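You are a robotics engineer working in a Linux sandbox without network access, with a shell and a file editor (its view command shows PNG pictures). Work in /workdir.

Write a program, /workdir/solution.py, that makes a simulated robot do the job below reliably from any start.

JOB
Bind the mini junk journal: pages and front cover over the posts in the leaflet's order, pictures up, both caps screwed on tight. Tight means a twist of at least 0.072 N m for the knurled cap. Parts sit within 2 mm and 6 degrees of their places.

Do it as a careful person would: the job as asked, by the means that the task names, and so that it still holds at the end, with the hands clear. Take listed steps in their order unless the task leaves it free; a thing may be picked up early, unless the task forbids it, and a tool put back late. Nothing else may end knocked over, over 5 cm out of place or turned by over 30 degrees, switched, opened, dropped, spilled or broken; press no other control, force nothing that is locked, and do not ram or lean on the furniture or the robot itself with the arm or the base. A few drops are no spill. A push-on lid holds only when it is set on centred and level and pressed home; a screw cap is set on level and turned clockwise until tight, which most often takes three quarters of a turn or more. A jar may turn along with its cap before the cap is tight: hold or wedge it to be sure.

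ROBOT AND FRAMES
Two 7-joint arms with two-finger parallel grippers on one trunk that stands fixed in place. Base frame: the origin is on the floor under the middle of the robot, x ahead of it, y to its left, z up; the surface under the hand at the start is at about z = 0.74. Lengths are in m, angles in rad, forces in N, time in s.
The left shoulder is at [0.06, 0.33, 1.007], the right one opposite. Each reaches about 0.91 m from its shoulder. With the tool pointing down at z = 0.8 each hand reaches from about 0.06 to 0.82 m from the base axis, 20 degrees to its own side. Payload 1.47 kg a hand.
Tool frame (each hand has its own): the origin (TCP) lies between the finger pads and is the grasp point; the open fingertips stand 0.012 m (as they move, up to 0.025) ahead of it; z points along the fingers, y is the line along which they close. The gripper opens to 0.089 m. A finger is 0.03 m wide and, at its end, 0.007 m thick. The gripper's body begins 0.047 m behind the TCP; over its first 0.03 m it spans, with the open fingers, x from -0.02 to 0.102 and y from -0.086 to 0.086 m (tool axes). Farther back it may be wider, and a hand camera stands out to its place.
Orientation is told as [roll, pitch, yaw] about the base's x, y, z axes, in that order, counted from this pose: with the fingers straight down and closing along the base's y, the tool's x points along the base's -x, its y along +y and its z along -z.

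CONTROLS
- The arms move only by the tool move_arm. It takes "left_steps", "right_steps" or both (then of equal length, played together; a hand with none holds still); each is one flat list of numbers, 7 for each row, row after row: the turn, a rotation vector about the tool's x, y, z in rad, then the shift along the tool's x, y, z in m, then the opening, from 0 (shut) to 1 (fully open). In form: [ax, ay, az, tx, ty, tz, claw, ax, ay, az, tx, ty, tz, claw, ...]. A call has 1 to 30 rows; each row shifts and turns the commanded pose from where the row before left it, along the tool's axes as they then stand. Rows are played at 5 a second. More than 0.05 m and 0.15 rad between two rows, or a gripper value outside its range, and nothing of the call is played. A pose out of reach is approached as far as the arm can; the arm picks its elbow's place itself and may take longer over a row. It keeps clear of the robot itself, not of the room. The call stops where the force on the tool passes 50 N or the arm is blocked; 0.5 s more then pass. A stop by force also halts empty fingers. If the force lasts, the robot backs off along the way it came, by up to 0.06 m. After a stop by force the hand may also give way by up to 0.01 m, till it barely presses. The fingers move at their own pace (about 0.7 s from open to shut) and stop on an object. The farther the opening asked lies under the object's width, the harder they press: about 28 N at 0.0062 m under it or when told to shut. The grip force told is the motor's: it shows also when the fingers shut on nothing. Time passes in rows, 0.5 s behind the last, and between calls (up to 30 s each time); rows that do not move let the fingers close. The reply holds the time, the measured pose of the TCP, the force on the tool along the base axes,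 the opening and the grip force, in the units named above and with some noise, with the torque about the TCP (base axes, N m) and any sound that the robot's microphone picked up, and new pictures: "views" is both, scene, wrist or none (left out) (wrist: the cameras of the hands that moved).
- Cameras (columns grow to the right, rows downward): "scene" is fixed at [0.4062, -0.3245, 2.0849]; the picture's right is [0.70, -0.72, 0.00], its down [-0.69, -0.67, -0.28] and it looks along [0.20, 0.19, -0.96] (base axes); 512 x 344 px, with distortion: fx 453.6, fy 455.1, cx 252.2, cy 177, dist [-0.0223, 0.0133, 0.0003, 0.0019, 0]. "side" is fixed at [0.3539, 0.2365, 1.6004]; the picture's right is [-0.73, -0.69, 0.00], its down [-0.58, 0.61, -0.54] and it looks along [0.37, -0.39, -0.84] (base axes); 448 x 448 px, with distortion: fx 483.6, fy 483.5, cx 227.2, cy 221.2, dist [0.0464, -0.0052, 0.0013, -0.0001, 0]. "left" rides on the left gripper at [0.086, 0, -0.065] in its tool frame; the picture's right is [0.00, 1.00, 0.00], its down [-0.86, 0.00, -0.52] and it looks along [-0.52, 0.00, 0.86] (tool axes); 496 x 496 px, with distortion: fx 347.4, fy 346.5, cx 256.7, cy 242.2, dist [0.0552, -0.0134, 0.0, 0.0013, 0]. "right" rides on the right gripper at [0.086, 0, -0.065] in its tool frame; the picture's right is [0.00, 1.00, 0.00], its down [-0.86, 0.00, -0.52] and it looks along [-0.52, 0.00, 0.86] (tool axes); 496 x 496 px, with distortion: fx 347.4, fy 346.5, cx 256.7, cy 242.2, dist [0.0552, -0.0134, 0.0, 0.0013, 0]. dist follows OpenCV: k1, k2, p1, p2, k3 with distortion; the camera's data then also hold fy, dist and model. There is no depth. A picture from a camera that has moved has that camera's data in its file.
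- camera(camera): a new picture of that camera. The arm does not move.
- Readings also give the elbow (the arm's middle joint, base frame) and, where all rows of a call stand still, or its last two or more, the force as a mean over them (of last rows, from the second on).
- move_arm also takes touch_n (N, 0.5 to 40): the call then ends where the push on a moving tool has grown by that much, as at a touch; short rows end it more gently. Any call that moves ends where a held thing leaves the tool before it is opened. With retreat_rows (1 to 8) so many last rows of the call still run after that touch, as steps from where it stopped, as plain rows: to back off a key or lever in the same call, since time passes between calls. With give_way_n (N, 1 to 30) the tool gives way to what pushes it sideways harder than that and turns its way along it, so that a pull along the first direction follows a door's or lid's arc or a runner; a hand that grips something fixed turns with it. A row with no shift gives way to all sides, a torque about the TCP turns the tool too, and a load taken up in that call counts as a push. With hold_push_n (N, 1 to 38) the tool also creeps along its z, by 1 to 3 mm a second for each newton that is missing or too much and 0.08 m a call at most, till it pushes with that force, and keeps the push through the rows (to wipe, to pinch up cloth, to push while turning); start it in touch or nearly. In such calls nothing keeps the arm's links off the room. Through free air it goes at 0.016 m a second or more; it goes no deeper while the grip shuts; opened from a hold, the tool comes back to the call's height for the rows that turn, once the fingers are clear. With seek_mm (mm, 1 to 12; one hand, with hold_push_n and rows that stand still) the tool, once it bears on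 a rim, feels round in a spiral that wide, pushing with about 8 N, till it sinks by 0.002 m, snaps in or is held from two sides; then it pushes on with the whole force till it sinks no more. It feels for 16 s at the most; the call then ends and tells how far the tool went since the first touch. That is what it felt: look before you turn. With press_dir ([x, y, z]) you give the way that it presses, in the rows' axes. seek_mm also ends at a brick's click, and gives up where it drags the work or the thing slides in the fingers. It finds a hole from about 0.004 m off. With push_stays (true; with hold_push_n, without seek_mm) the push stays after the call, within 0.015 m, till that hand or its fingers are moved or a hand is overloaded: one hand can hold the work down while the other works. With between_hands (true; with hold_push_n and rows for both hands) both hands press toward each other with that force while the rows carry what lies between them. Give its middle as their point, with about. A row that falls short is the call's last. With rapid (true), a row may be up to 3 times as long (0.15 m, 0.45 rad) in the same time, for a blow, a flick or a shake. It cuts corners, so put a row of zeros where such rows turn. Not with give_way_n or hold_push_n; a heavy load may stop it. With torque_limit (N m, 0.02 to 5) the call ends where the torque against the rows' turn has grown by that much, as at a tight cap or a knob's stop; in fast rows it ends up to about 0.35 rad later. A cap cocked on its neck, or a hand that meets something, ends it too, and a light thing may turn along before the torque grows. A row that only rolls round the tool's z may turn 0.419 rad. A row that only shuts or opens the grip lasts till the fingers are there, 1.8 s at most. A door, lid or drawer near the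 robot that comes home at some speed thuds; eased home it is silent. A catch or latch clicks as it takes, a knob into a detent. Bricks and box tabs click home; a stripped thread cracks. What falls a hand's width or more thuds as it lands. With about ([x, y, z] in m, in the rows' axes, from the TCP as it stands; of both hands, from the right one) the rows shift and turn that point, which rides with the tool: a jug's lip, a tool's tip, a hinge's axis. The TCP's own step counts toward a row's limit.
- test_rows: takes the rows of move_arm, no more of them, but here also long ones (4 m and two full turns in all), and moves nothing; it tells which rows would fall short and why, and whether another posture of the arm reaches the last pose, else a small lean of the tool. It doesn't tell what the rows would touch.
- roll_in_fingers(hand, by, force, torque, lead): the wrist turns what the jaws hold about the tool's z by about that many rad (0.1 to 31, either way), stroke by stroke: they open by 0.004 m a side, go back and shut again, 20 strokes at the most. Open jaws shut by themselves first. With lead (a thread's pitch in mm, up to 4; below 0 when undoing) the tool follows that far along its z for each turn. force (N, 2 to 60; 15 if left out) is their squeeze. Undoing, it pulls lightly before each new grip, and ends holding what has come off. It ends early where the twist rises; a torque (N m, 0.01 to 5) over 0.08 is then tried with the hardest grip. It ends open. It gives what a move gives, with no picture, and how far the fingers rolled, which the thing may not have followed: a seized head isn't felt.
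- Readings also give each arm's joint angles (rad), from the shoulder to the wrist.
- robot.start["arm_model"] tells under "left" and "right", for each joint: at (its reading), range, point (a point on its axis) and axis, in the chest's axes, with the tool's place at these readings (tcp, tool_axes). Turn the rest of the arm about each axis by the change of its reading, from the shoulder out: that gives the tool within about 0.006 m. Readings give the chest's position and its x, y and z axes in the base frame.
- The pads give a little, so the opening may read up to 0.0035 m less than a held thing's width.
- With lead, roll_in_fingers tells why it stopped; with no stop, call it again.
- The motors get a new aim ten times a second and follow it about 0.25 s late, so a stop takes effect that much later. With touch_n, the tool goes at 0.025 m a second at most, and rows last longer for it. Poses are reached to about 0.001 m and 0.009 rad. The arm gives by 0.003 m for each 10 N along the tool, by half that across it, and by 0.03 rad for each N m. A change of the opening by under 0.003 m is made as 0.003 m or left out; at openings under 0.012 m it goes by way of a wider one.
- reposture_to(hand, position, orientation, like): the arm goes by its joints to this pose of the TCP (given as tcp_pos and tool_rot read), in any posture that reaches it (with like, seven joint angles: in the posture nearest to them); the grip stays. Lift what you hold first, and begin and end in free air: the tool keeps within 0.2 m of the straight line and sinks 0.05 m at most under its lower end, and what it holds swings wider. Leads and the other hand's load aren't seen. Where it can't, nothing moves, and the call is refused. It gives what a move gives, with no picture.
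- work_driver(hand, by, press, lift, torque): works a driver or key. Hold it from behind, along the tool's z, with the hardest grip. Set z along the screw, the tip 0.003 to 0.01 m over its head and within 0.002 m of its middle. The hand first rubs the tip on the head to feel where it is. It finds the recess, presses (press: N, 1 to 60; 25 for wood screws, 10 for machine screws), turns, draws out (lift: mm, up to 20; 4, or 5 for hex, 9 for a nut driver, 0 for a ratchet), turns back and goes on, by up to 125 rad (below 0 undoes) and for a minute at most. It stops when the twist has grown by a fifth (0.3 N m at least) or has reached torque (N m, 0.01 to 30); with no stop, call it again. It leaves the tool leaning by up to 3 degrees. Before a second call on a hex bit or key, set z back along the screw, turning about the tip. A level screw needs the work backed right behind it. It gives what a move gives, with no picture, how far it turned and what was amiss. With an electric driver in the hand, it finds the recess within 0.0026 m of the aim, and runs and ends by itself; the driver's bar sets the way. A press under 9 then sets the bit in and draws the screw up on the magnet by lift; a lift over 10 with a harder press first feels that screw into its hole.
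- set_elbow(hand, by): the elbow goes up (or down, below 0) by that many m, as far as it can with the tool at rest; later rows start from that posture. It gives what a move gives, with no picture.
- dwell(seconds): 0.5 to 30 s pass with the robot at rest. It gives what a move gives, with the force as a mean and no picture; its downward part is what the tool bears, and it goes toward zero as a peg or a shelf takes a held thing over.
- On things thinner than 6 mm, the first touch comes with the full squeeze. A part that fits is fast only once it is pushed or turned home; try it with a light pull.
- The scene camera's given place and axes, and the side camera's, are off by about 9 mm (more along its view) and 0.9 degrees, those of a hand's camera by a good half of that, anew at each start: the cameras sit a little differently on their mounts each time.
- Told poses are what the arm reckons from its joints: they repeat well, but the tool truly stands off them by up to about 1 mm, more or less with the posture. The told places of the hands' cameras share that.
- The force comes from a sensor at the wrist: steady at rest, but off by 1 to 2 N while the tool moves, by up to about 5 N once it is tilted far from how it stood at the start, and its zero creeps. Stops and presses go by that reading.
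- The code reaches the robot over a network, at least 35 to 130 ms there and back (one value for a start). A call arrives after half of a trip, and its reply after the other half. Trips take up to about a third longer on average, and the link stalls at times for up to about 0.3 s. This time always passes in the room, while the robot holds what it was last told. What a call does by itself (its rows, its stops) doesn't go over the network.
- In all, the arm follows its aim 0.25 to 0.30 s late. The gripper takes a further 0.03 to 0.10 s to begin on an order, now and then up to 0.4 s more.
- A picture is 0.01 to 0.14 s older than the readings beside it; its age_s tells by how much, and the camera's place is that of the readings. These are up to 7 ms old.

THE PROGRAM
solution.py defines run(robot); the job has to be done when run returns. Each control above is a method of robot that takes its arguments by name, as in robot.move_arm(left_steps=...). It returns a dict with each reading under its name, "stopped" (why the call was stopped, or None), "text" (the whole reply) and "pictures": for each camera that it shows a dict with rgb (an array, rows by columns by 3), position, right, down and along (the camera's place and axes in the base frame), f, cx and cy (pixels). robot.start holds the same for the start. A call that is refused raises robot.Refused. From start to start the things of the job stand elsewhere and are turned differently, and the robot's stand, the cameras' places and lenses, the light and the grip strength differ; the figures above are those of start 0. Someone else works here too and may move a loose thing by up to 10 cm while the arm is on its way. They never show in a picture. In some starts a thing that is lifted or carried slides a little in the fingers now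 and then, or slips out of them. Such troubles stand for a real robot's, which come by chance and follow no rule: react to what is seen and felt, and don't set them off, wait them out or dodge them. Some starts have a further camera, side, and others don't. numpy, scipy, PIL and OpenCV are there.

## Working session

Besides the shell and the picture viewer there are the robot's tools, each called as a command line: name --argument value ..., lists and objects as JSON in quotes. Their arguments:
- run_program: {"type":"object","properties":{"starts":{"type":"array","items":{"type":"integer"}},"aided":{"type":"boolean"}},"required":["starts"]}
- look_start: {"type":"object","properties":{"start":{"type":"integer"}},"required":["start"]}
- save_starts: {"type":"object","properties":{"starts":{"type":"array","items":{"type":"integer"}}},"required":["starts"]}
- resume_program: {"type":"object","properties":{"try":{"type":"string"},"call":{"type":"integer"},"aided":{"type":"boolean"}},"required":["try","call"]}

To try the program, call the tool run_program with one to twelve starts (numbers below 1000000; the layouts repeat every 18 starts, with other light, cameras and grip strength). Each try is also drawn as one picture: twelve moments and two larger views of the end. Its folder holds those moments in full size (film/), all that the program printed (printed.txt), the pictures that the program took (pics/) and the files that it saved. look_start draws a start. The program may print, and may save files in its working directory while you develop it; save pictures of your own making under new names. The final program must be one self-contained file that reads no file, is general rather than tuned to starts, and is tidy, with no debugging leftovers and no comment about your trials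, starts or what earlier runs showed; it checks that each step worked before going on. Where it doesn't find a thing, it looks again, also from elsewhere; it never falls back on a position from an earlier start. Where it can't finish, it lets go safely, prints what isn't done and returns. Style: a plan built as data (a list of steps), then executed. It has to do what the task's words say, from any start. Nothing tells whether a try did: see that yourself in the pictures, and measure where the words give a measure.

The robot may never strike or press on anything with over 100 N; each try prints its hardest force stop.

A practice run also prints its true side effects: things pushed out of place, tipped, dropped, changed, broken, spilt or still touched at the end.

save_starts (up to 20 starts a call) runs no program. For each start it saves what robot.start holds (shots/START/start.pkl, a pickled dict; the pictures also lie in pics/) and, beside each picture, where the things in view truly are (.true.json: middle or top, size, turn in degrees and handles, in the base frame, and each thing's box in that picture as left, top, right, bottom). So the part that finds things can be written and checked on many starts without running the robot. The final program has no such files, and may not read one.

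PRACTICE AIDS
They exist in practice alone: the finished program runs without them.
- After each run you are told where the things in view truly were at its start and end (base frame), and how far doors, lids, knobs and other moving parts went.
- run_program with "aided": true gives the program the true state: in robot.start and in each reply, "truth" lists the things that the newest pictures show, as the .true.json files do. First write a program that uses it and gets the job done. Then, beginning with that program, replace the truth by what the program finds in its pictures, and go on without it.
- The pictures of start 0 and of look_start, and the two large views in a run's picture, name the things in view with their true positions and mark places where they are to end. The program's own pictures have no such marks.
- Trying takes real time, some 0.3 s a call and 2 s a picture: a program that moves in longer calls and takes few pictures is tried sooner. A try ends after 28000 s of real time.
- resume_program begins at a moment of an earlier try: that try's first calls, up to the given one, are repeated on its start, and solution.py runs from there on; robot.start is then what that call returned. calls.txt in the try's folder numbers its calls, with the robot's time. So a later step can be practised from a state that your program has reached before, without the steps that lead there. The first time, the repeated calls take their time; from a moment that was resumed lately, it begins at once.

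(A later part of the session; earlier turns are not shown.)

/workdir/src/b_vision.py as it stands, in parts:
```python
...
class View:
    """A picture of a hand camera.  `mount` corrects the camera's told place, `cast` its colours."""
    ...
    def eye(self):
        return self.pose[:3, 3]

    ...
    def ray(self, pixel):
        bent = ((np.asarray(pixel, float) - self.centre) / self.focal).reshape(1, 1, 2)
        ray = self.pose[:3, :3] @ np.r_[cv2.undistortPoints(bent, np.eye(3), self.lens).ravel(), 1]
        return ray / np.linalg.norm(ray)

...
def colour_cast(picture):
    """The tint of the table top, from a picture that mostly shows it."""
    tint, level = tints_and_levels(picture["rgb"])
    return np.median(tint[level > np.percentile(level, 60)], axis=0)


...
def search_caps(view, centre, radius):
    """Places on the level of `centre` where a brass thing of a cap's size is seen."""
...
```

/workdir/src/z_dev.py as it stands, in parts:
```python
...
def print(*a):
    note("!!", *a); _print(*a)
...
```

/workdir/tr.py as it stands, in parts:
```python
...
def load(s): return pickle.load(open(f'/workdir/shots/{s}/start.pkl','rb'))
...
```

```bash
cd /workdir && sed -n 1330,1700p solution.py
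```

```text
        sheet.pose = None
        height = self.stack_height + sheet.thickness
        press, clear = (grip_pose(apply(self.back.pose, point), heading, LEANS[0], 0.0)
                        for point in ((HOLES[0, 0], 0, height), (0, 0, height + 0.03)))
        arm.go(clear, 0.0, rest=2)
        arm.go(shifted(press, UP * 0.025))
        arm.move(press, stride=0.005, touch_n=6)
        arm.go(clear)

    def measure_held(self, arm, view, sheet, held):
        """The pose of the held sheet in the tool's frame."""
        self.check_held(arm, sheet.width, sheet.name)
        pose, edges = fit_sheet(view, sheet, arm.pose @ held, LOOSE, either_way=False)
        if edges.support(pose) < 0.45:
            raise Trouble(f"the {sheet.name} has shifted in the fingers")
        return np.linalg.inv(arm.pose) @ pose

    def thread(self, arm, sheet, held):
        """Lowers the held sheet over the posts, till the fingers are just above the stack."""
        over_tips = POST_TIPS[0, 2] + sheet.thickness
        for offset in THREADING_OFFSETS:
            peek = self.back.pose @ frame(position=(0.032, -0.055 * np.sign(held[0, 1]), over_tips + 0.012))
            arm.carry(raised_to(peek @ np.linalg.inv(held), arm.aim[2, 3] - 0.002))
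            view = arm.look(peek @ np.linalg.inv(held))
            held = self.measure_held(arm, view, sheet, held)
            if not corner_shows(view, self.stack[-1], shifted(self.back.pose, UP * self.stack_height)):
                self.back.pose = None
                raise Trouble("the journal is not where it was")
            self.measure_posts(view, (0, 1), (0.002, 0.002, 0.001, 1e-4, 1e-4, 0.03))
            above = self.back.pose @ frame(position=(*offset, over_tips + 0.003)) @ np.linalg.inv(held)
            arm.go(shifted(above, UP * 0.007), stride=0.025)
            spare = finger_points(above, sheet.width)[:, 2].min() - self.stack_top - 0.0012
            unhindered = arm.move(shifted(above, -UP * spare), stride=0.004, touch_n=3.5)
            if unhindered or arm.pose[2, 3] < above[2, 3] - 0.007:
                held = self.measure_held(arm, arm.look(), sheet, held)
                if apply(arm.pose @ held, np.c_[HOLES, [0, 0]])[:, 2].max() < post_tips(self.back.pose)[0, 2]:
                    return
            arm.go(shifted(above, UP * 0.009), stride=0.01)
        raise Trouble(f"the {sheet.name} does not go over the posts")

    def check_seated(self, arm, sheet):
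        seat = shifted(self.back.pose, UP * (self.stack_height + sheet.thickness))
        view = arm.look(backed(arm.aim, 0.045), SHEET_OPENING)
        pose, edges = fit_sheet(view, sheet, seat, LOOSE, either_way=False)
        shift, spin = np.split(offset_of(np.linalg.inv(seat) @ pose), 2)
        if not (corner_shows(view, sheet, seat) and edges.support(pose) > 0.4
                and np.linalg.norm(shift) < 0.007 and np.linalg.norm(spin) < 0.125):
            raise Trouble(f"the {sheet.name} does not lie on the stack")

    # ------------------------------------------------------------ caps

    def set_cap(self, post):
        cap = self.ready_cap(post)
        if gap(cap.place, post_tips(self.back.pose)[post]) > 0.003:
            self.check_journal(self.cap_grip(cap, post)[0])
            arm, held, (lean, _) = self.fetch_cap(cap, post)
            self.lower_cap(arm, post, held, lean)
            self.release(arm)
            self.cap_on_post(arm.look(backed(arm.aim, 0.045), SHEET_OPENING), post)
        self.loose_caps.remove(cap)
        self.bare_posts.remove(post)

    def ready_cap(self, post):
        """A loose cap, upright.  One that has fallen is stood up again on the table."""
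        self.survey()
        tip = post_tips(self.back.pose)[post]
        caps = sorted(self.loose_caps, key=lambda cap: (self.back.distance(cap.place) > 0, gap(cap.place, tip)))
        cap = next(filter(self.inspect_cap, caps), None)
        if cap is None:
            raise Trouble("no loose cap is in sight")
        for _ in range(6):
            if cap.attitude == "upright" and (cap.place[2] < TABLE_Z + 0.01 or gap(cap.place, tip) < 0.003):
                return cap
            self.right_cap(cap)
            if not self.inspect_cap(cap):
                raise Trouble("the cap has rolled away")
        raise Trouble("the cap could not be stood up")

    def inspect_cap(self, cap):
        """Looks down on a loose cap to see how it rests.  Tells whether it is there."""
        options = []
        for arm, (lean, slant) in product(self.arms, OVERHEAD_VIEWS):
            pose = overhead_pose(cap.place, arm.bearing(cap.place), lean, slant)
            options.append((self.strain(arm, pose) + 3 * slant + 0.2 * arm.parked, arm, pose))
        arm, pose = best_of(options, "the cap is out of reach")
        self.use(arm)
        arm.travel(pose)
        view = arm.look(opening=SHEET_OPENING)
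        for place in search_caps(view, cap.place, 0.025)[:1]:
            seen = recognise_cap(view, self.cap_middle(arm, view, place))
            cap.pose, cap.attitude = seen.pose, seen.attitude
            return True
        return False

    def cap_middle(self, arm, view, place):
        """Where a cap is that is seen at this place; off the bare table that takes a second look."""
        middles = [view.on_level(place, level + CAP_WIDTH / 2)
                   for level in (TABLE_Z, TABLE_Z + BOARD_HEIGHT, TABLE_Z + RISER_HEIGHT, self.stack_top)]
        if view.sample(view.likeness("table"), middles[0] + 0.012 * ring(24)).mean() > 0.8:
            return middles[0]
        if self.back.distance(middles[3]) < 0.01:
            middles = [middles[0], middles[3]]
        aside = arm.look(min((arm.aim @ frame(position=(0, side, 0)) for side in (-0.05, 0.05)),
                             key=lambda pose: self.strain(arm, pose)))
        misses = [min((gap(middle, seen) for seen in search_caps(aside, middle, 0.015)), default=np.inf)
                  for middle in middles]
        return middles[np.argmin(misses)]

    def locate_cap(self, view, cap, radius):
        """Measures a cap near where it was last seen."""
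        starts = [cap.place, *search_caps(view, cap.place, radius)[:1]]
        guesses = [Cap(frame(cap.pose[:3, :3], start), cap.attitude) for start in starts]
        supports = [fit_cap(view, guess) for guess in guesses]
        if max(supports) < 0.35:
            raise Trouble("the cap is not where it should be")
        cap.pose = guesses[np.argmax(supports)].pose
        return cap

    def cap_on_post(self, view, post):
        height = self.stack_height + CAP_WIDTH / 2 + THREAD_TRAVEL * max(1 - self.turned[post] / THREAD_TURN, 0)
        return self.locate_cap(view, Cap(self.back.pose @ frame(position=(*HOLES[post], height))), 0.008)

    def cap_grip(self, cap, post=None):
        """The best way to take a cap to a post, or else to right it: (arm, tool's pose, hold)."""
        options = []
        for arm, swing, hold in product(self.arms, np.arange(48) * np.pi / 24, CAP_HOLDS):
            heading, (lean, offset) = yaw_of(cap.pose) + swing, hold
            point = cap.place + UP * (CAP_GRIP_HEIGHT - CAP_WIDTH / 2) + offset * direction(heading)
            grip = grip_pose(point, heading, lean, CAP_WIDTH)
            cost = self.strain(arm, grip, CAP_WIDTH + SIDE_PLAY, cap)
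            if post is not None:
                tip = post_tips(self.back.pose)[post]
                cost += self.strain(arm, grip_pose(tip, arm.bearing(tip), lean, CAP_WIDTH)) + 80 * abs(offset)
            elif hold == TIPPING_HOLD:
                if cap.attitude != "upside down" and (cap.attitude != "lying" or swing > 0):
                    continue
            else:
                cost += 1.5 + 0.5 * abs(np.sin(2 * swing)) * (cap.attitude == "lying")
            options.append((cost, arm, grip, hold))
        return best_of(options, "the cap is out of reach")

    def fetch_cap(self, cap, post=None):
        """Takes a cap and lifts it: (arm, the cap's middle in the tool's frame, hold)."""
        for _ in range(2):
            arm, grip, hold = self.cap_grip(cap, post)
            expected = Cap(cap.pose, cap.attitude)
            self.use(arm)
            arm.travel(backed(grip))
            if cap.attitude == "askew":
                break
            view = arm.look(opening=SHEET_OPENING)
            tell_ends_apart(view, self.locate_cap(view, cap, 0.012))
            if cap.attitude != expected.attitude:
                raise Trouble("the cap does not rest as it did")
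            if cap.attitude != "lying" or cap.pose[:3, 0] @ expected.pose[:3, 0] > 0.95:
                break
        self.take(arm, shifted(grip, cap.place - expected.place), CAP_WIDTH, "cap")
        held = apply(np.linalg.inv(arm.pose), cap.place) * (1, 0, 1)
        arm.go(shifted(arm.aim, UP * (TABLE_Z + CARRY_LIFT + 0.012 - cap.place[2])), stride=0.012)
        return arm, held, hold

    def right_cap(self, cap):
        """Sets a fallen cap down in a free place, tipped toward its foot if the grip allows."""
        arm, held, hold = self.fetch_cap(cap)
        lean = TIPPING_LEAN if hold == TIPPING_HOLD else hold[0]
        options = []
        for distance, heading in product(np.arange(0.53, 0.7, 0.015), np.arange(-1.0, 1.0, 0.025)):
            spot = flat_pose(*arm.shoulder[:2] + distance * direction(heading)[:2], TABLE_Z, heading)
            rotation = tool_rotation(heading, lean)
            pose = frame(rotation, spot[:3, 3] + UP * 0.0075 - rotation @ held)
            crowding = 300 * max(0.012 - self.room(apply(spot, TIPPING_AREA), cap), 0)
            options.append((self.strain(arm, pose) + crowding + 3 * gap(spot[:3, 3], cap.place), pose))
        pose, = best_of(options, "there is no room for the cap")
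        arm.carry(shifted(pose, UP * (CARRY_LIFT + 0.005)))
        self.check_held(arm, CAP_WIDTH, "cap")
        arm.move(shifted(pose, -UP * 0.003), stride=0.005, touch_n=3)
        cap.pose = frame(position=(*apply(arm.pose, held)[:2], TABLE_Z + CAP_WIDTH / 2))
        self.release(arm)

    def measure_held_cap(self, arm, view, held):
        """The held cap's middle in the tool's frame, between what is expected and what is seen."""
        self.check_held(arm, CAP_WIDTH, "cap")
        pose, edges = fit(view, cap_model(), frame(position=apply(arm.pose, held)), SLIDING, (4, 2, 1.5))
        change = apply(np.linalg.inv(arm.pose), pose[:3, 3]) - held
        if edges.support(pose) < 0.3 or np.linalg.norm(change) > 0.0018:
            raise Trouble("the cap has shifted in the fingers")
        return held + 0.6 * change

    def lower_cap(self, arm, post, held, lean):
        """Puts the held cap over the post's tip."""
        for offset in THREADING_OFFSETS:
            tip = post_tips(self.back.pose)[post]
            heading = arm.bearing(tip)
            rotation = tool_rotation(heading, lean)
            arm.carry(frame(rotation, tip + UP * 0.02 - 0.035 * direction(heading) - rotation @ held))
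            view = arm.look()
            middle = self.measure_held_cap(arm, view, held)
            self.measure_posts(view, (post,), SLIDING)
            on_tip = frame(rotation, post_tips(self.back.pose)[post] + (*offset, CAP_WIDTH / 2) - rotation @ middle)
            arm.go(shifted(on_tip, UP * 0.01), stride=0.025)
            arm.move(shifted(on_tip, -UP * 0.0075), stride=0.003, touch_n=3.5)
            if arm.pose[2, 3] < on_tip[2, 3] - 0.0022:
                return
            arm.go(shifted(on_tip, UP * 0.014), stride=0.01)
        raise Trouble("the cap does not go over the post")

    def screw_cap(self, post):
        """One hand holds the journal down while the other screws the cap on, and tries it."""
        if post in self.bare_posts:
            self.set_cap(post)
        self.check_journal()
        base = apply(self.back.pose, (*HOLES[post], self.stack_height))
        arm, holder = sorted(self.arms, key=lambda arm: self.screwing_strain(arm, base))
        heading = arm.bearing(base)
        self.use(arm)
        arm.travel(backed(grip_pose(base, heading, 0, CAP_WIDTH), 0.08))
        arm.set_opening(CAP_WIDTH + SIDE_PLAY)
        self.hold_journal(holder, post)
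        self.bare_posts.append(post)
        base[:2] = self.cap_on_post(arm.look(), post).place[:2]
        self.bare_posts.remove(post)
        grip = grip_pose(base + UP * 0.0025, heading + STROKE / 2, 0, CAP_WIDTH)
        arm.go(backed(grip, 0.02))
        arm.go(grip, stride=0.01, touch_n=5)
        tight = self.tighten(arm, post)
        if self.turned[post] < THREAD_TURN / 2:
            self.ease_cocked_cap(arm, post)
            tight = self.tighten(arm, post)
        if not tight:
            self.doubts.append("make sure that a cap is tight (the fingers slip on it first)")
        self.tight_posts = sorted({*self.tight_posts, post})
        arm.go(backed(arm.aim, 0.08))
        holder.move(shifted(holder.aim, UP * 0.015), stride=0.008, rest=2)
        holder.go(backed(holder.aim, 0.1))
        holder.park()

    def hold_journal(self, arm, post):
        """Presses on the cover's end away from the post, with the camera turned to the side."""
        spot = apply(self.back.pose, (0.008, -0.04 * np.sign(HOLES[post, 1]), self.stack_height))
        toward = post_tips(self.back.pose)[post] - spot
        options = []
        for swing, roll in product(np.linspace(-0.7, 0.7, 5), (-np.pi / 2, np.pi / 2)):
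            rotation = tool_rotation(np.arctan2(toward[1], toward[0]) + swing, 0.8) @ turn(UP * roll)
            lowest = min((rotation @ (0, side * 0.007, fingertip(0)) for side in (-1, 1)), key=lambda point: point[2])
            pose = frame(rotation, spot - lowest)
            angles = arm.posture(pose)
            margin = min((angles - arm.limits[:, 0]).min(), (arm.limits[:, 1] - angles).min())
            if np.linalg.norm(arm.forward(angles)[0] - pose) < 0.01:
                options.append((abs(swing) + 3 * max(0.7 - margin, 0) + abs(angles[2]), pose))
        pose, = best_of(options, "no hand can hold the journal")
        arm.travel(backed(pose, 0.12))
        arm.go(shifted(pose, UP * 0.015), 0.0, stride=0.025)
        arm.move(shifted(pose, -UP * 0.006), stride=0.005, touch_n=4)
        downward = -UP - 0.3 * pose[:3, 2] * (1, 1, 0)       # so that the leaning finger does not shove
        arm.move(arm.aim, rest=8, hold_push_n=10, push_stays=True, press_dir=(downward @ arm.aim[:3, :3]).tolist())
        if abs(arm.pose[2, 3] - pose[2, 3]) > 0.008 or arm.read("force")[2] < 5:
            raise Trouble("the holding hand does not bear on the journal")

    def stroke(self, arm, post, angle, twist, torque):
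        """Turns the cap clockwise with a fresh grip, and goes back open, centred on where the
        cap drew the fingers.  Tells whether the torque was reached."""
        start = arm.aim
        arm.set_opening(0.0)
        if abs(arm.width - CAP_WIDTH) > 0.003:
            raise Trouble("the cap is not between the fingers")
        gripped = arm.pose
        arm.move(start @ flat_pose(0, 0, 0, angle), twist=twist, within=DEFLECTION, torque_limit=torque)
        turned, reached = wrap(heading_of(gripped) - heading_of(arm.pose)), "torque" in (arm.reading["stopped"] or "")
        drawn = (gripped + arm.pose - 2 * start)[:3, 3] * (0.25, 0.25, 0)
        self.turned[post] += turned
        arm.set_opening(CAP_WIDTH + SIDE_PLAY)
        arm.go(shifted(start, drawn), rest=1)
        return reached

    def tighten(self, arm, post):
        """Screws the cap down till it resists and draws it up.  Tells whether it then stands a slow twist."""
        trials = 0
        for _ in range(int(2 * THREAD_TURN / STROKE)):
            if self.stroke(arm, post, STROKE, 0.14, SEATING_TORQUE):
                for _ in range(3):
                    self.stroke(arm, post, 0.8, 0.03, DRAWING_TORQUE)
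                trials += 1
                tight = self.stroke(arm, post, 0.8, 0.03, PROOF_TORQUE)
                if tight or trials == 6:
                    return tight
        raise Trouble("the cap does not come to its seat")

    def ease_cocked_cap(self, arm, post):
        """Screws a cap that has jammed early back out of its thread."""
        arm.go(arm.aim @ flat_pose(0, 0, 0, STROKE))
        for _ in range(int(self.turned[post] / STROKE) + 2):
            self.stroke(arm, post, -STROKE, 0.14, 2 * DRAWING_TORQUE)
        arm.go(arm.aim @ flat_pose(0, 0, 0, -STROKE))
        self.turned[post] = 0.0

    def look_over(self):
        view = self.locate_journal()
        for post in self.tight_posts:
            self.cap_on_post(view, post)

    def clear_hands(self):
        for arm in self.arms:
            arm.park()


def best_of(options, complaint):
    """The option (cost first) that costs least."""
    best = min(options, key=lambda option: option[0], default=(np.inf,))
    if best[0] == np.inf:
        raise Trouble(complaint)
    return best[1:]


# ---------------------------------------------------------------- the plan

@dataclass
class Step:
    what: str
    action: callable
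    arguments: tuple = ()


def preparation(binder):
    return [*(Step(f"calibrate the {arm.side} camera", binder.calibrate, (arm,)) for arm in binder.arms),
            Step("read the leaflet", binder.study_leaflet),
            Step("find the parts", binder.survey)]


def binding(binder):
    sheets = [binder.pages[colour] for colour in binder.leaflet.order] + [binder.front]
    return [Step("lay the back cover within reach of both hands", binder.lay_out_journal, (0,)),
            *(Step(f"put the {sheet.name} over the posts", binder.add_sheet, (sheet,)) for sheet in sheets),
            Step("set the first cap on its post", binder.set_cap, (0,)),
            Step("screw the first cap tight", binder.screw_cap, (0,)),
            Step("turn the journal round", binder.lay_out_journal, (1,)),
            Step("set the second cap on its post", binder.set_cap, (1,)),
            Step("screw the second cap tight", binder.screw_cap, (1,)),
            Step("see that cover and caps are in place", binder.look_over),
            Step("draw the hands clear", binder.clear_hands)]


def execute(plan, binder):
    """Carries out the steps, each with several attempts.  Returns those that are not done."""
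    for index, step in enumerate(plan):
        for _ in range(ATTEMPTS):
            try:
                step.action(*step.arguments)
                break
            except Trouble as trouble:
                print(f"{step.what}: {trouble}")
                binder.let_go_safely()
        else:
            return plan[index:]
    return []


def run(robot):
    binder = Binder(robot)
    left_over = execute(preparation(binder), binder)
    if left_over:
        print("Not done: the journal is not bound; could not " + left_over[0].what + ".")
        return
    undone = [step.what for step in execute(binding(binder), binder)] + binder.doubts
    print("Not done: " + "; ".join(undone) + "." if undone else "The journal is bound.")
```

```bash
cd /workdir && grep -n "torque_limit" runs/048_start3013/calls.txt | tail -22 | cut -c1-260; echo; for d in runs/048_*; do echo $d $(grep -ci "thud\|crack" $d/calls.txt) $(grep -ci "left the tool" $d/calls.txt); done
```

```text
runs/048_start3006 0 0
runs/048_start3007 0 0
runs/048_start3008 0 0
runs/048_start3009 0 0
runs/048_start3010 0 0
runs/048_start3011 0 0
runs/048_start3012 0 0
runs/048_start3013 0 0
runs/048_start3014 0 0
runs/048_start3015 0 0
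runs/048_start3016 0 0
runs/048_start3017 0 0
```

```bash
cd /workdir && tail -60 runs/048_start3013/calls.txt | cut -c1-200; cat runs/048_start3013/printed.txt
```

```text
413 819.5 s move_arm
414 822.0 s move_arm
415 823.5 s move_arm
416 825.8 s move_arm
417 827.3 s move_arm
418 828.7 s move_arm
419 833.2 s move_arm
420 834.7 s move_arm
421 838.5 s move_arm
422 840.0 s move_arm
423 843.7 s move_arm
424 845.1 s move_arm
425 849.0 s move_arm
426 850.4 s move_arm
427 854.7 s move_arm
428 857.0 s move_arm
429 860.9 s move_arm
430 862.3 s move_arm
431 866.8 s move_arm
432 869.1 s move_arm
433 873.0 s move_arm
434 874.4 s move_arm
435 879.3 s move_arm
436 881.6 s move_arm
437 885.6 s move_arm
438 887.0 s move_arm
439 892.3 s move_arm
440 894.6 s move_arm
441 898.5 s move_arm
442 899.9 s move_arm
443 901.3 s move_arm
444 903.0 s move_arm
445 904.5 s move_arm
446 905.9 s move_arm
447 912.5 s move_arm
448 914.0 s move_arm
449 915.7 s move_arm
450 917.4 s move_arm
451 922.4 s move_arm
452 923.9 s move_arm
453 925.2 s move_arm
454 926.6 s move_arm
455 931.2 s move_arm
456 932.7 s move_arm
457 934.2 s move_arm
458 935.6 s move_arm
459 936.6 s move_arm
460 938.1 s move_arm
461 939.2 s move_arm
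462 940.4 s move_arm
463 941.8 s move_arm
464 943.1 s move_arm
465 944.4 s move_arm
466 945.2 s move_arm
467 948.1 s reposture_to
468 950.2 s reposture_to
469 951.2 s move_arm
470 953.1 s move_arm
471 954.8 s move_arm
472 956.8 s reposture_to
screw the second cap tight: the right arm fell short of a pose
The journal is bound.
```

```bash
cd /workdir && for s in 3015 3016 3013 3010 3007 3017; do echo $s; ls runs/048_start$s/pics | grep png | tr '\n' ' ' | sed 's/\.png//g; s/_right/R/g; s/_left/L/g'; echo; done
```

```text
3015
000L 000R 000_scene 000_side 004R 006R 009R 012R 014R 017R 020R 022R 025R 031L 033L 036L 039L 041L 044L 047L 049L 052L 058R 060R 063R 067L 072R 094R 099R 103R 110R 114R 117R 122R 126R 133R 137R 140R 145R 149R 156R 159R 163R 168L 173L 180L 183L 186L 192R 196R 203R 206R 209R 214L 218L 225L 228L 231L 234R 238L 242R 247R 251R 257R 261L 264L 270R 274R 280R 286R 289R 298R 382R 400R 403R 406L 410R 414R 419R 425R 430R 435R 438R 447R 529R 
3016
000L 000R 000_scene 000_side 004R 006R 009R 012R 014R 017R 020R 022R 025R 031L 033L 036L 039L 041L 044L 047L 049L 052L 058R 060R 063R 067L 072R 093R 098R 103R 110R 114R 117R 123L 127L 134L 137L 141L 146R 151R 158R 161R 164R 170L 174L 181L 185L 188L 193R 198R 204R 208R 211R 215L 220L 226L 230L 233L 236R 239L 243L 248R 252R 259R 264R 267R 276R 361R 379R 382R 385L 389R 394R 398R 404R 407L 411R 416R 420R 426R 431R 434R 443R 525R 
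3013
000L 000R 000_scene 000_side 004R 006R 009R 012R 014R 017R 020R 022R 025R 031L 033L 036L 039L 041L 044L 047L 049L 052L 058R 060R 063R 067L 072R 094R 099R 103R 110R 114R 117R 123L 128L 135L 138L 141L 147R 151R 158R 162R 165R 170L 175L 182L 185L 188L 194R 198R 205R 208R 211R 215L 220L 226L 230L 233L 236R 240L 244R 248R 253R 259R 264R 268R 276R 361R 379R 382R 385L 388L 393L 397L 403L 408L 412R 421R 459R 467R 525R 
3010
000L 000R 000_scene 000_side 004R 006R 009R 012R 014R 017R 020R 022R 025R 031L 033L 036L 039L 041L 044L 047L 049L 052L 058R 060R 064R 067R 071L 076R 097R 102R 107R 114R 120R 125R 131R 134R 138R 142R 146R 153R 157R 160R 164R 169R 176R 179R 182R 186R 191R 198R 201R 204R 207R 212R 218R 222R 225R 228R 232R 239R 242R 245R 248R 251L 256R 260R 264R 271R 276R 279R 288R 385R 403R 407R 410L 413L 418R 422R 431R 434L 437L 438L 455R 460L 473L 478R 482R 488R 493R 499R 502R 510R 592R 
3007
000L 000R 000_scene 000_side 004R 006R 009R 012R 014R 017R 020R 022R 025R 031L 033L 036L 039L 041L 044L 047L 049L 052L 058R 060R 063R 067L 072R 089R 093L 098R 118R 123R 127R 134R 138R 141R 145R 150R 157R 160R 163R 168R 172R 179R 182R 185R 191L 195L 202L 205L 208L 214R 218R 224R 228R 231R 234R 238R 245R 248R 251R 253R 257L 261R 265R 270R 276R 282R 285R 293R 378R 396R 399R 402L 406L 410L 414L 420L 425L 430R 438R 520R 
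3017
000L 000R 000_scene 000_side 004R 006R 009R 012R 014R 017R 020R 022R 025R 031L 033L 036L 039L 041L 044L 047L 049L 052L 058R 060R 063R 067L 072R 087R 090L 096R 117R 121R 126R 133R 136R 139R 144R 148R 155R 158R 162R 166R 171R 177R 183R 186R 189R 195L 199L 206L 209L 213L 217R 221R 228R 231R 234R 239L 243L 250L 253L 256L 259R 263L 266L 270L 274L 281L 286L 290R 299R 383R 401R 404R 407L 412R 416R 420R 426R 432R 435R 443R 525R 
```

```bash
cd /workdir && cat > /tmp/mont.py <<'E'
import sys,cv2,numpy as np,glob
def get(s,n):
    f=glob.glob(f'/workdir/runs/048_start{s}/pics/{n:03d}_*.png')[0]
    im=cv2.resize(cv2.imread(f),(330,330)); cv2.putText(im,f'{s} {n}',(5,20),0,0.6,(0,0,255),2); return im
rows=[[get(3015,n) for n in (247,251,257,270,274)],[get(3016,n) for n in (389,394,398,404,416)],[get(3010,n) for n in (422,431,434,437,438)],[get(3013,n) for n in (412,421,459,467,525)]]
cv2.imwrite('/tmp/m.png',np.vstack([np.hstack(r) for r in rows]))
E
python /tmp/mont.py; sed -n '248,262p' runs/048_start3015/calls.txt; sed -n '394,408p' runs/048_start3016/calls.txt; wc -l runs/048_start3013/calls.txt runs/048_start3016/calls.txt
```

```text
248 443.8 s move_arm
249 445.7 s reposture_to
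250 447.4 s move_arm
251 450.7 s reposture_to
252 453.1 s move_arm
253 455.0 s move_arm
254 457.4 s move_arm
255 458.9 s move_arm
256 461.2 s move_arm
257 462.6 s move_arm
258 464.1 s move_arm
259 468.6 s move_arm
260 470.1 s move_arm
261 473.9 s move_arm
262 475.4 s move_arm
394 793.7 s move_arm
395 795.2 s move_arm
396 799.3 s move_arm
397 800.8 s move_arm
398 804.7 s move_arm
399 806.1 s move_arm
400 810.6 s move_arm
401 812.1 s move_arm
402 816.0 s move_arm
403 817.4 s move_arm
404 822.3 s move_arm
405 823.8 s move_arm
406 827.7 s move_arm
407 829.3 s move_arm
408 834.6 s move_arm
  472 runs/048_start3013/calls.txt
  472 runs/048_start3016/calls.txt
  944 total
```

View /tmp/m.png

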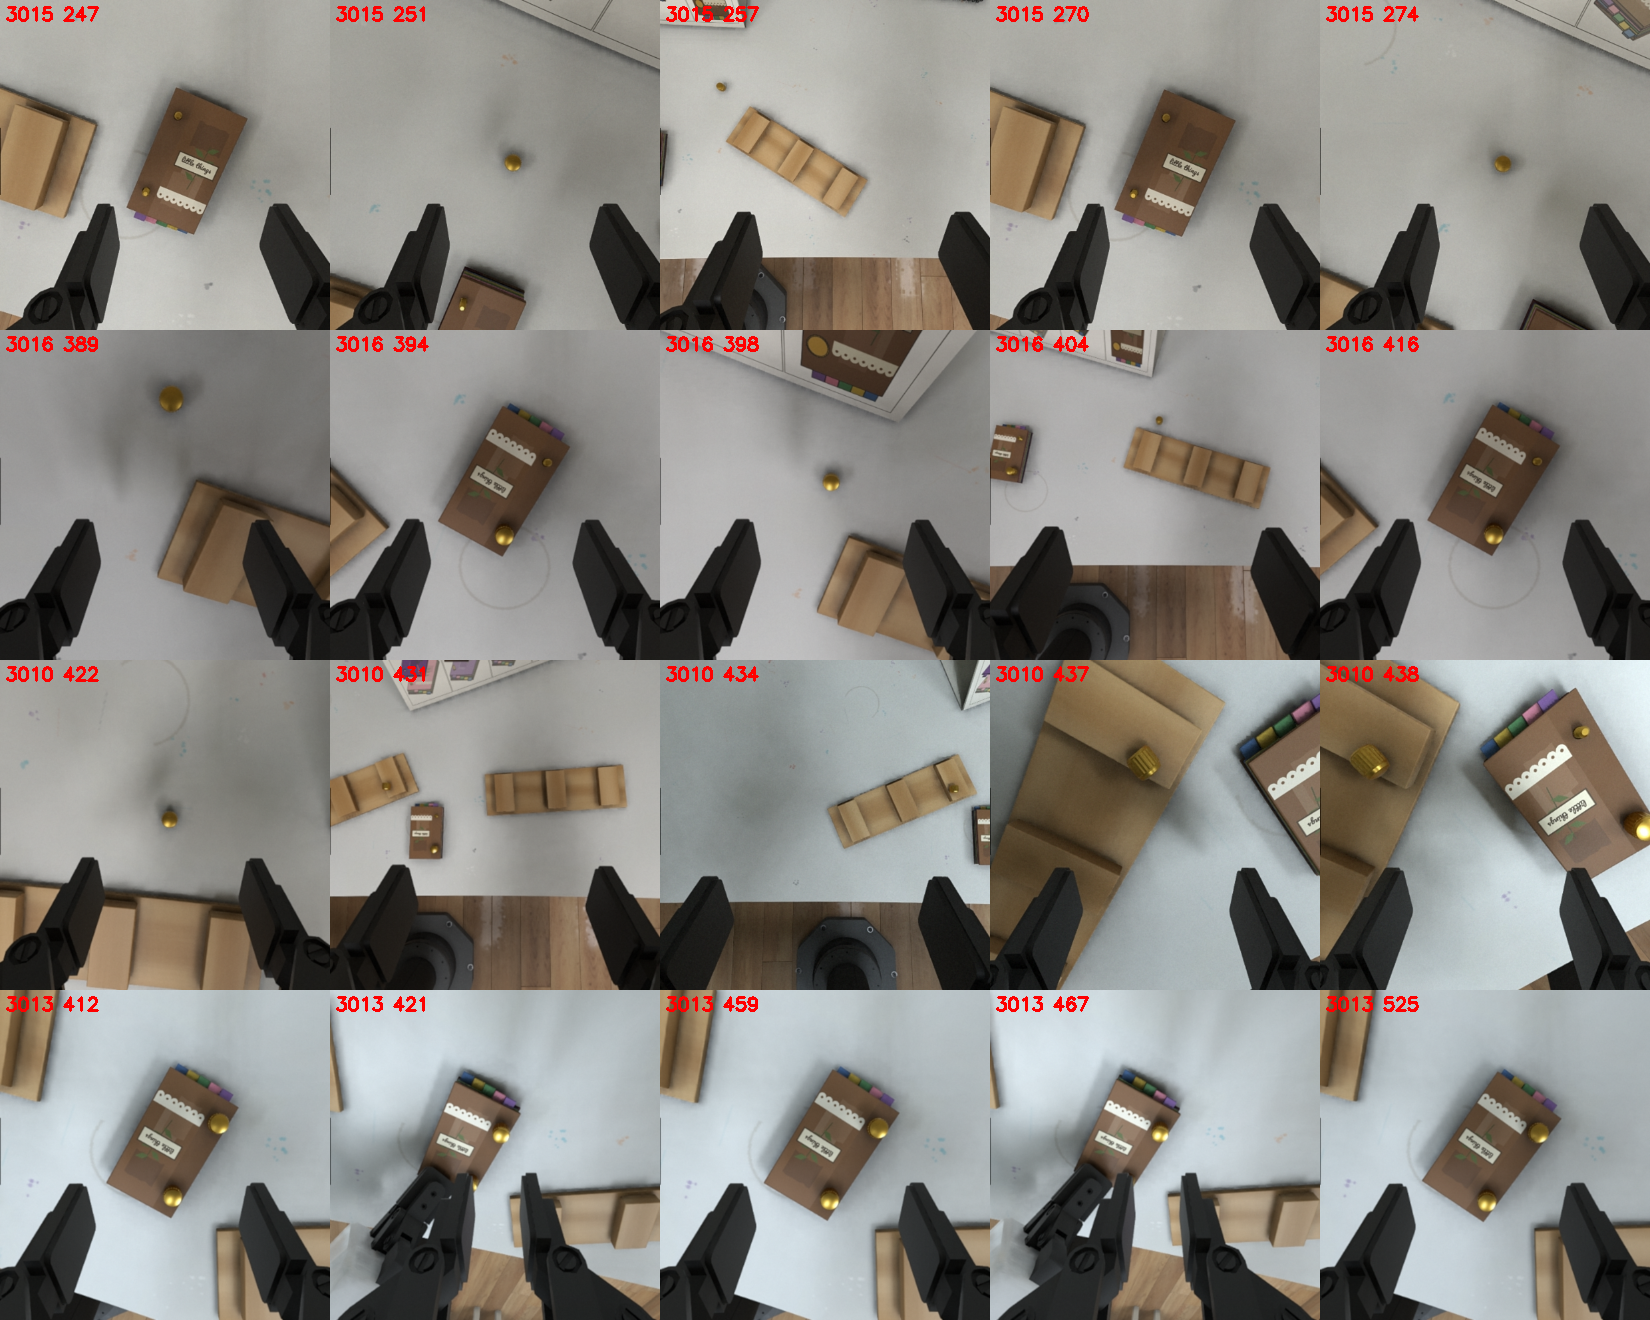

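```bash
cd /workdir && cp solution.py final_048.py && cat runs/048_start3015/pics/251_right.json | head -c 900; echo; cat runs/048_start3015/pics/257_right.json | head -c 300; echo; sed -n '205,245p' runs/048_start3015/calls.txt | tr '\n' ';'; echo; sed -n '335,375p' runs/048_start3016/calls.txt | tr '\n' ';'; echo; head -8 runs/048_start3015/calls.txt
```

```text
{"position": [0.8204, -0.0718, 0.9298], "right": [0.3599, -0.933, -0.0007], "down": [-0.9287, -0.3583, 0.0953], "along": [-0.0892, -0.0336, -0.9954], "f": 347.4, "cx": 256.7, "cy": 242.2, "fy": 346.5, "dist": [0.0552, -0.0134, 0.0, 0.0013, 0], "model": "radial", "age_s": 0.092}
{"position": [0.6172, -0.4396, 1.1691], "right": [0.0027, -1.0, -0.002], "down": [-0.9969, -0.0025, -0.0783], "along": [0.0783, 0.0022, -0.9969], "f": 347.4, "cx": 256.7, "cy": 242.2, "fy": 346.5, "dist": [0.0552, -0.0134, 0.0, 0.0013, 0], "model": "radial", "age_s": 0.077}
205 368.9 s move_arm;206 370.7 s reposture_to;207 371.5 s move_arm;208 373.0 s move_arm;209 374.6 s move_arm;210 376.2 s reposture_to;211 377.2 s move_arm;212 378.7 s move_arm;213 380.2 s move_arm;214 382.6 s move_arm;215 384.1 s move_arm;216 385.3 s move_arm;217 387.4 s reposture_to;218 389.5 s move_arm;219 391.1 s reposture_to;220 394.2 s reposture_to;221 396.4 s move_arm;222 401.4 s reposture_to;223 402.4 s move_arm;224 404.1 s move_arm;225 405.3 s move_arm;226 407.9 s reposture_to;227 410.6 s reposture_to;228 412.2 s move_arm;229 413.9 s move_arm;230 415.5 s move_arm;231 417.0 s reposture_to;232 418.6 s move_arm;233 420.8 s move_arm;234 422.3 s move_arm;235 424.8 s move_arm;236 426.2 s move_arm;237 427.8 s move_arm;238 429.9 s move_arm;239 431.3 s move_arm;240 432.5 s move_arm;241 434.6 s move_arm;242 436.0 s move_arm;243 437.1 s move_arm;244 438.7 s move_arm;245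 440.0 s reposture_to;
335 682.9 s reposture_to;336 686.1 s reposture_to;337 689.0 s move_arm;338 693.7 s reposture_to;339 695.9 s reposture_to;340 697.0 s move_arm;341 698.7 s move_arm;342 700.0 s move_arm;343 701.3 s reposture_to;344 702.2 s move_arm;345 703.6 s move_arm;346 705.5 s move_arm;347 706.9 s reposture_to;348 707.9 s move_arm;349 709.3 s move_arm;350 710.9 s move_arm;351 713.3 s move_arm;352 715.0 s move_arm;353 716.4 s move_arm;354 718.7 s reposture_to;355 720.8 s move_arm;356 722.3 s reposture_to;357 724.7 s reposture_to;358 726.2 s move_arm;359 732.8 s reposture_to;360 735.6 s reposture_to;361 737.5 s move_arm;362 739.2 s move_arm;363 740.5 s move_arm;364 742.7 s reposture_to;365 743.6 s move_arm;366 745.0 s move_arm;367 746.8 s move_arm;368 748.2 s reposture_to;369 749.1 s move_arm;370 750.5 s move_arm;371 752.2 s move_arm;372 755.5 s move_arm;373 756.9 s move_arm;374 758.4 s move_arm;375 761.1 s move_arm;
1 3.3 s reposture_to
2 6.8 s reposture_to
3 8.2 s move_arm
4 10.4 s reposture_to
5 11.9 s move_arm
6 14.0 s move_arm
7 15.5 s move_arm
8 17.4 s move_arm
```

```bash
cd /workdir && cat > /tmp/where.py <<'E'
import sys,json,glob,cv2,numpy as np
sys.path.insert(0,'/workdir')
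import final_048 as S
def caps(run,n):
    f=glob.glob(f'/workdir/runs/{run}/pics/{n:03d}_*.png')[0]
    p=json.load(open(f[:-4]+'.json')); p['rgb']=cv2.imread(f)[...,::-1]
    v=S.View(p,np.eye(4),S.colour_cast(p))
    c=v.eye+v.ray((256,242))*(0.7464-v.eye[2])/v.ray((256,242))[2]
    print(run,n,[np.round(x[:2],3).tolist() for x in S.search_caps(v,c,0.07)])
for n in (242,251,264,274): caps('048_start3015',n)
for n in (389,398,411,420): caps('048_start3016',n)
E
python /tmp/where.py
```

```text
048_start3015 242 [[0.806, -0.088]]
048_start3015 251 [[0.806, -0.087]]
048_start3015 264 [[0.803, -0.01]]
048_start3015 274 [[0.797, -0.016]]
048_start3016 389 [[0.789, -0.297]]
048_start3016 398 [[0.789, -0.296]]
048_start3016 411 [[0.754, -0.359]]
048_start3016 420 [[0.754, -0.359]]
```

```bash
cd /workdir && cmp solution.py runs/048_start3017/solution.py && echo "same as tested" && grep -c "^import\|^from" solution.py
```

```text
same as tested
7
```

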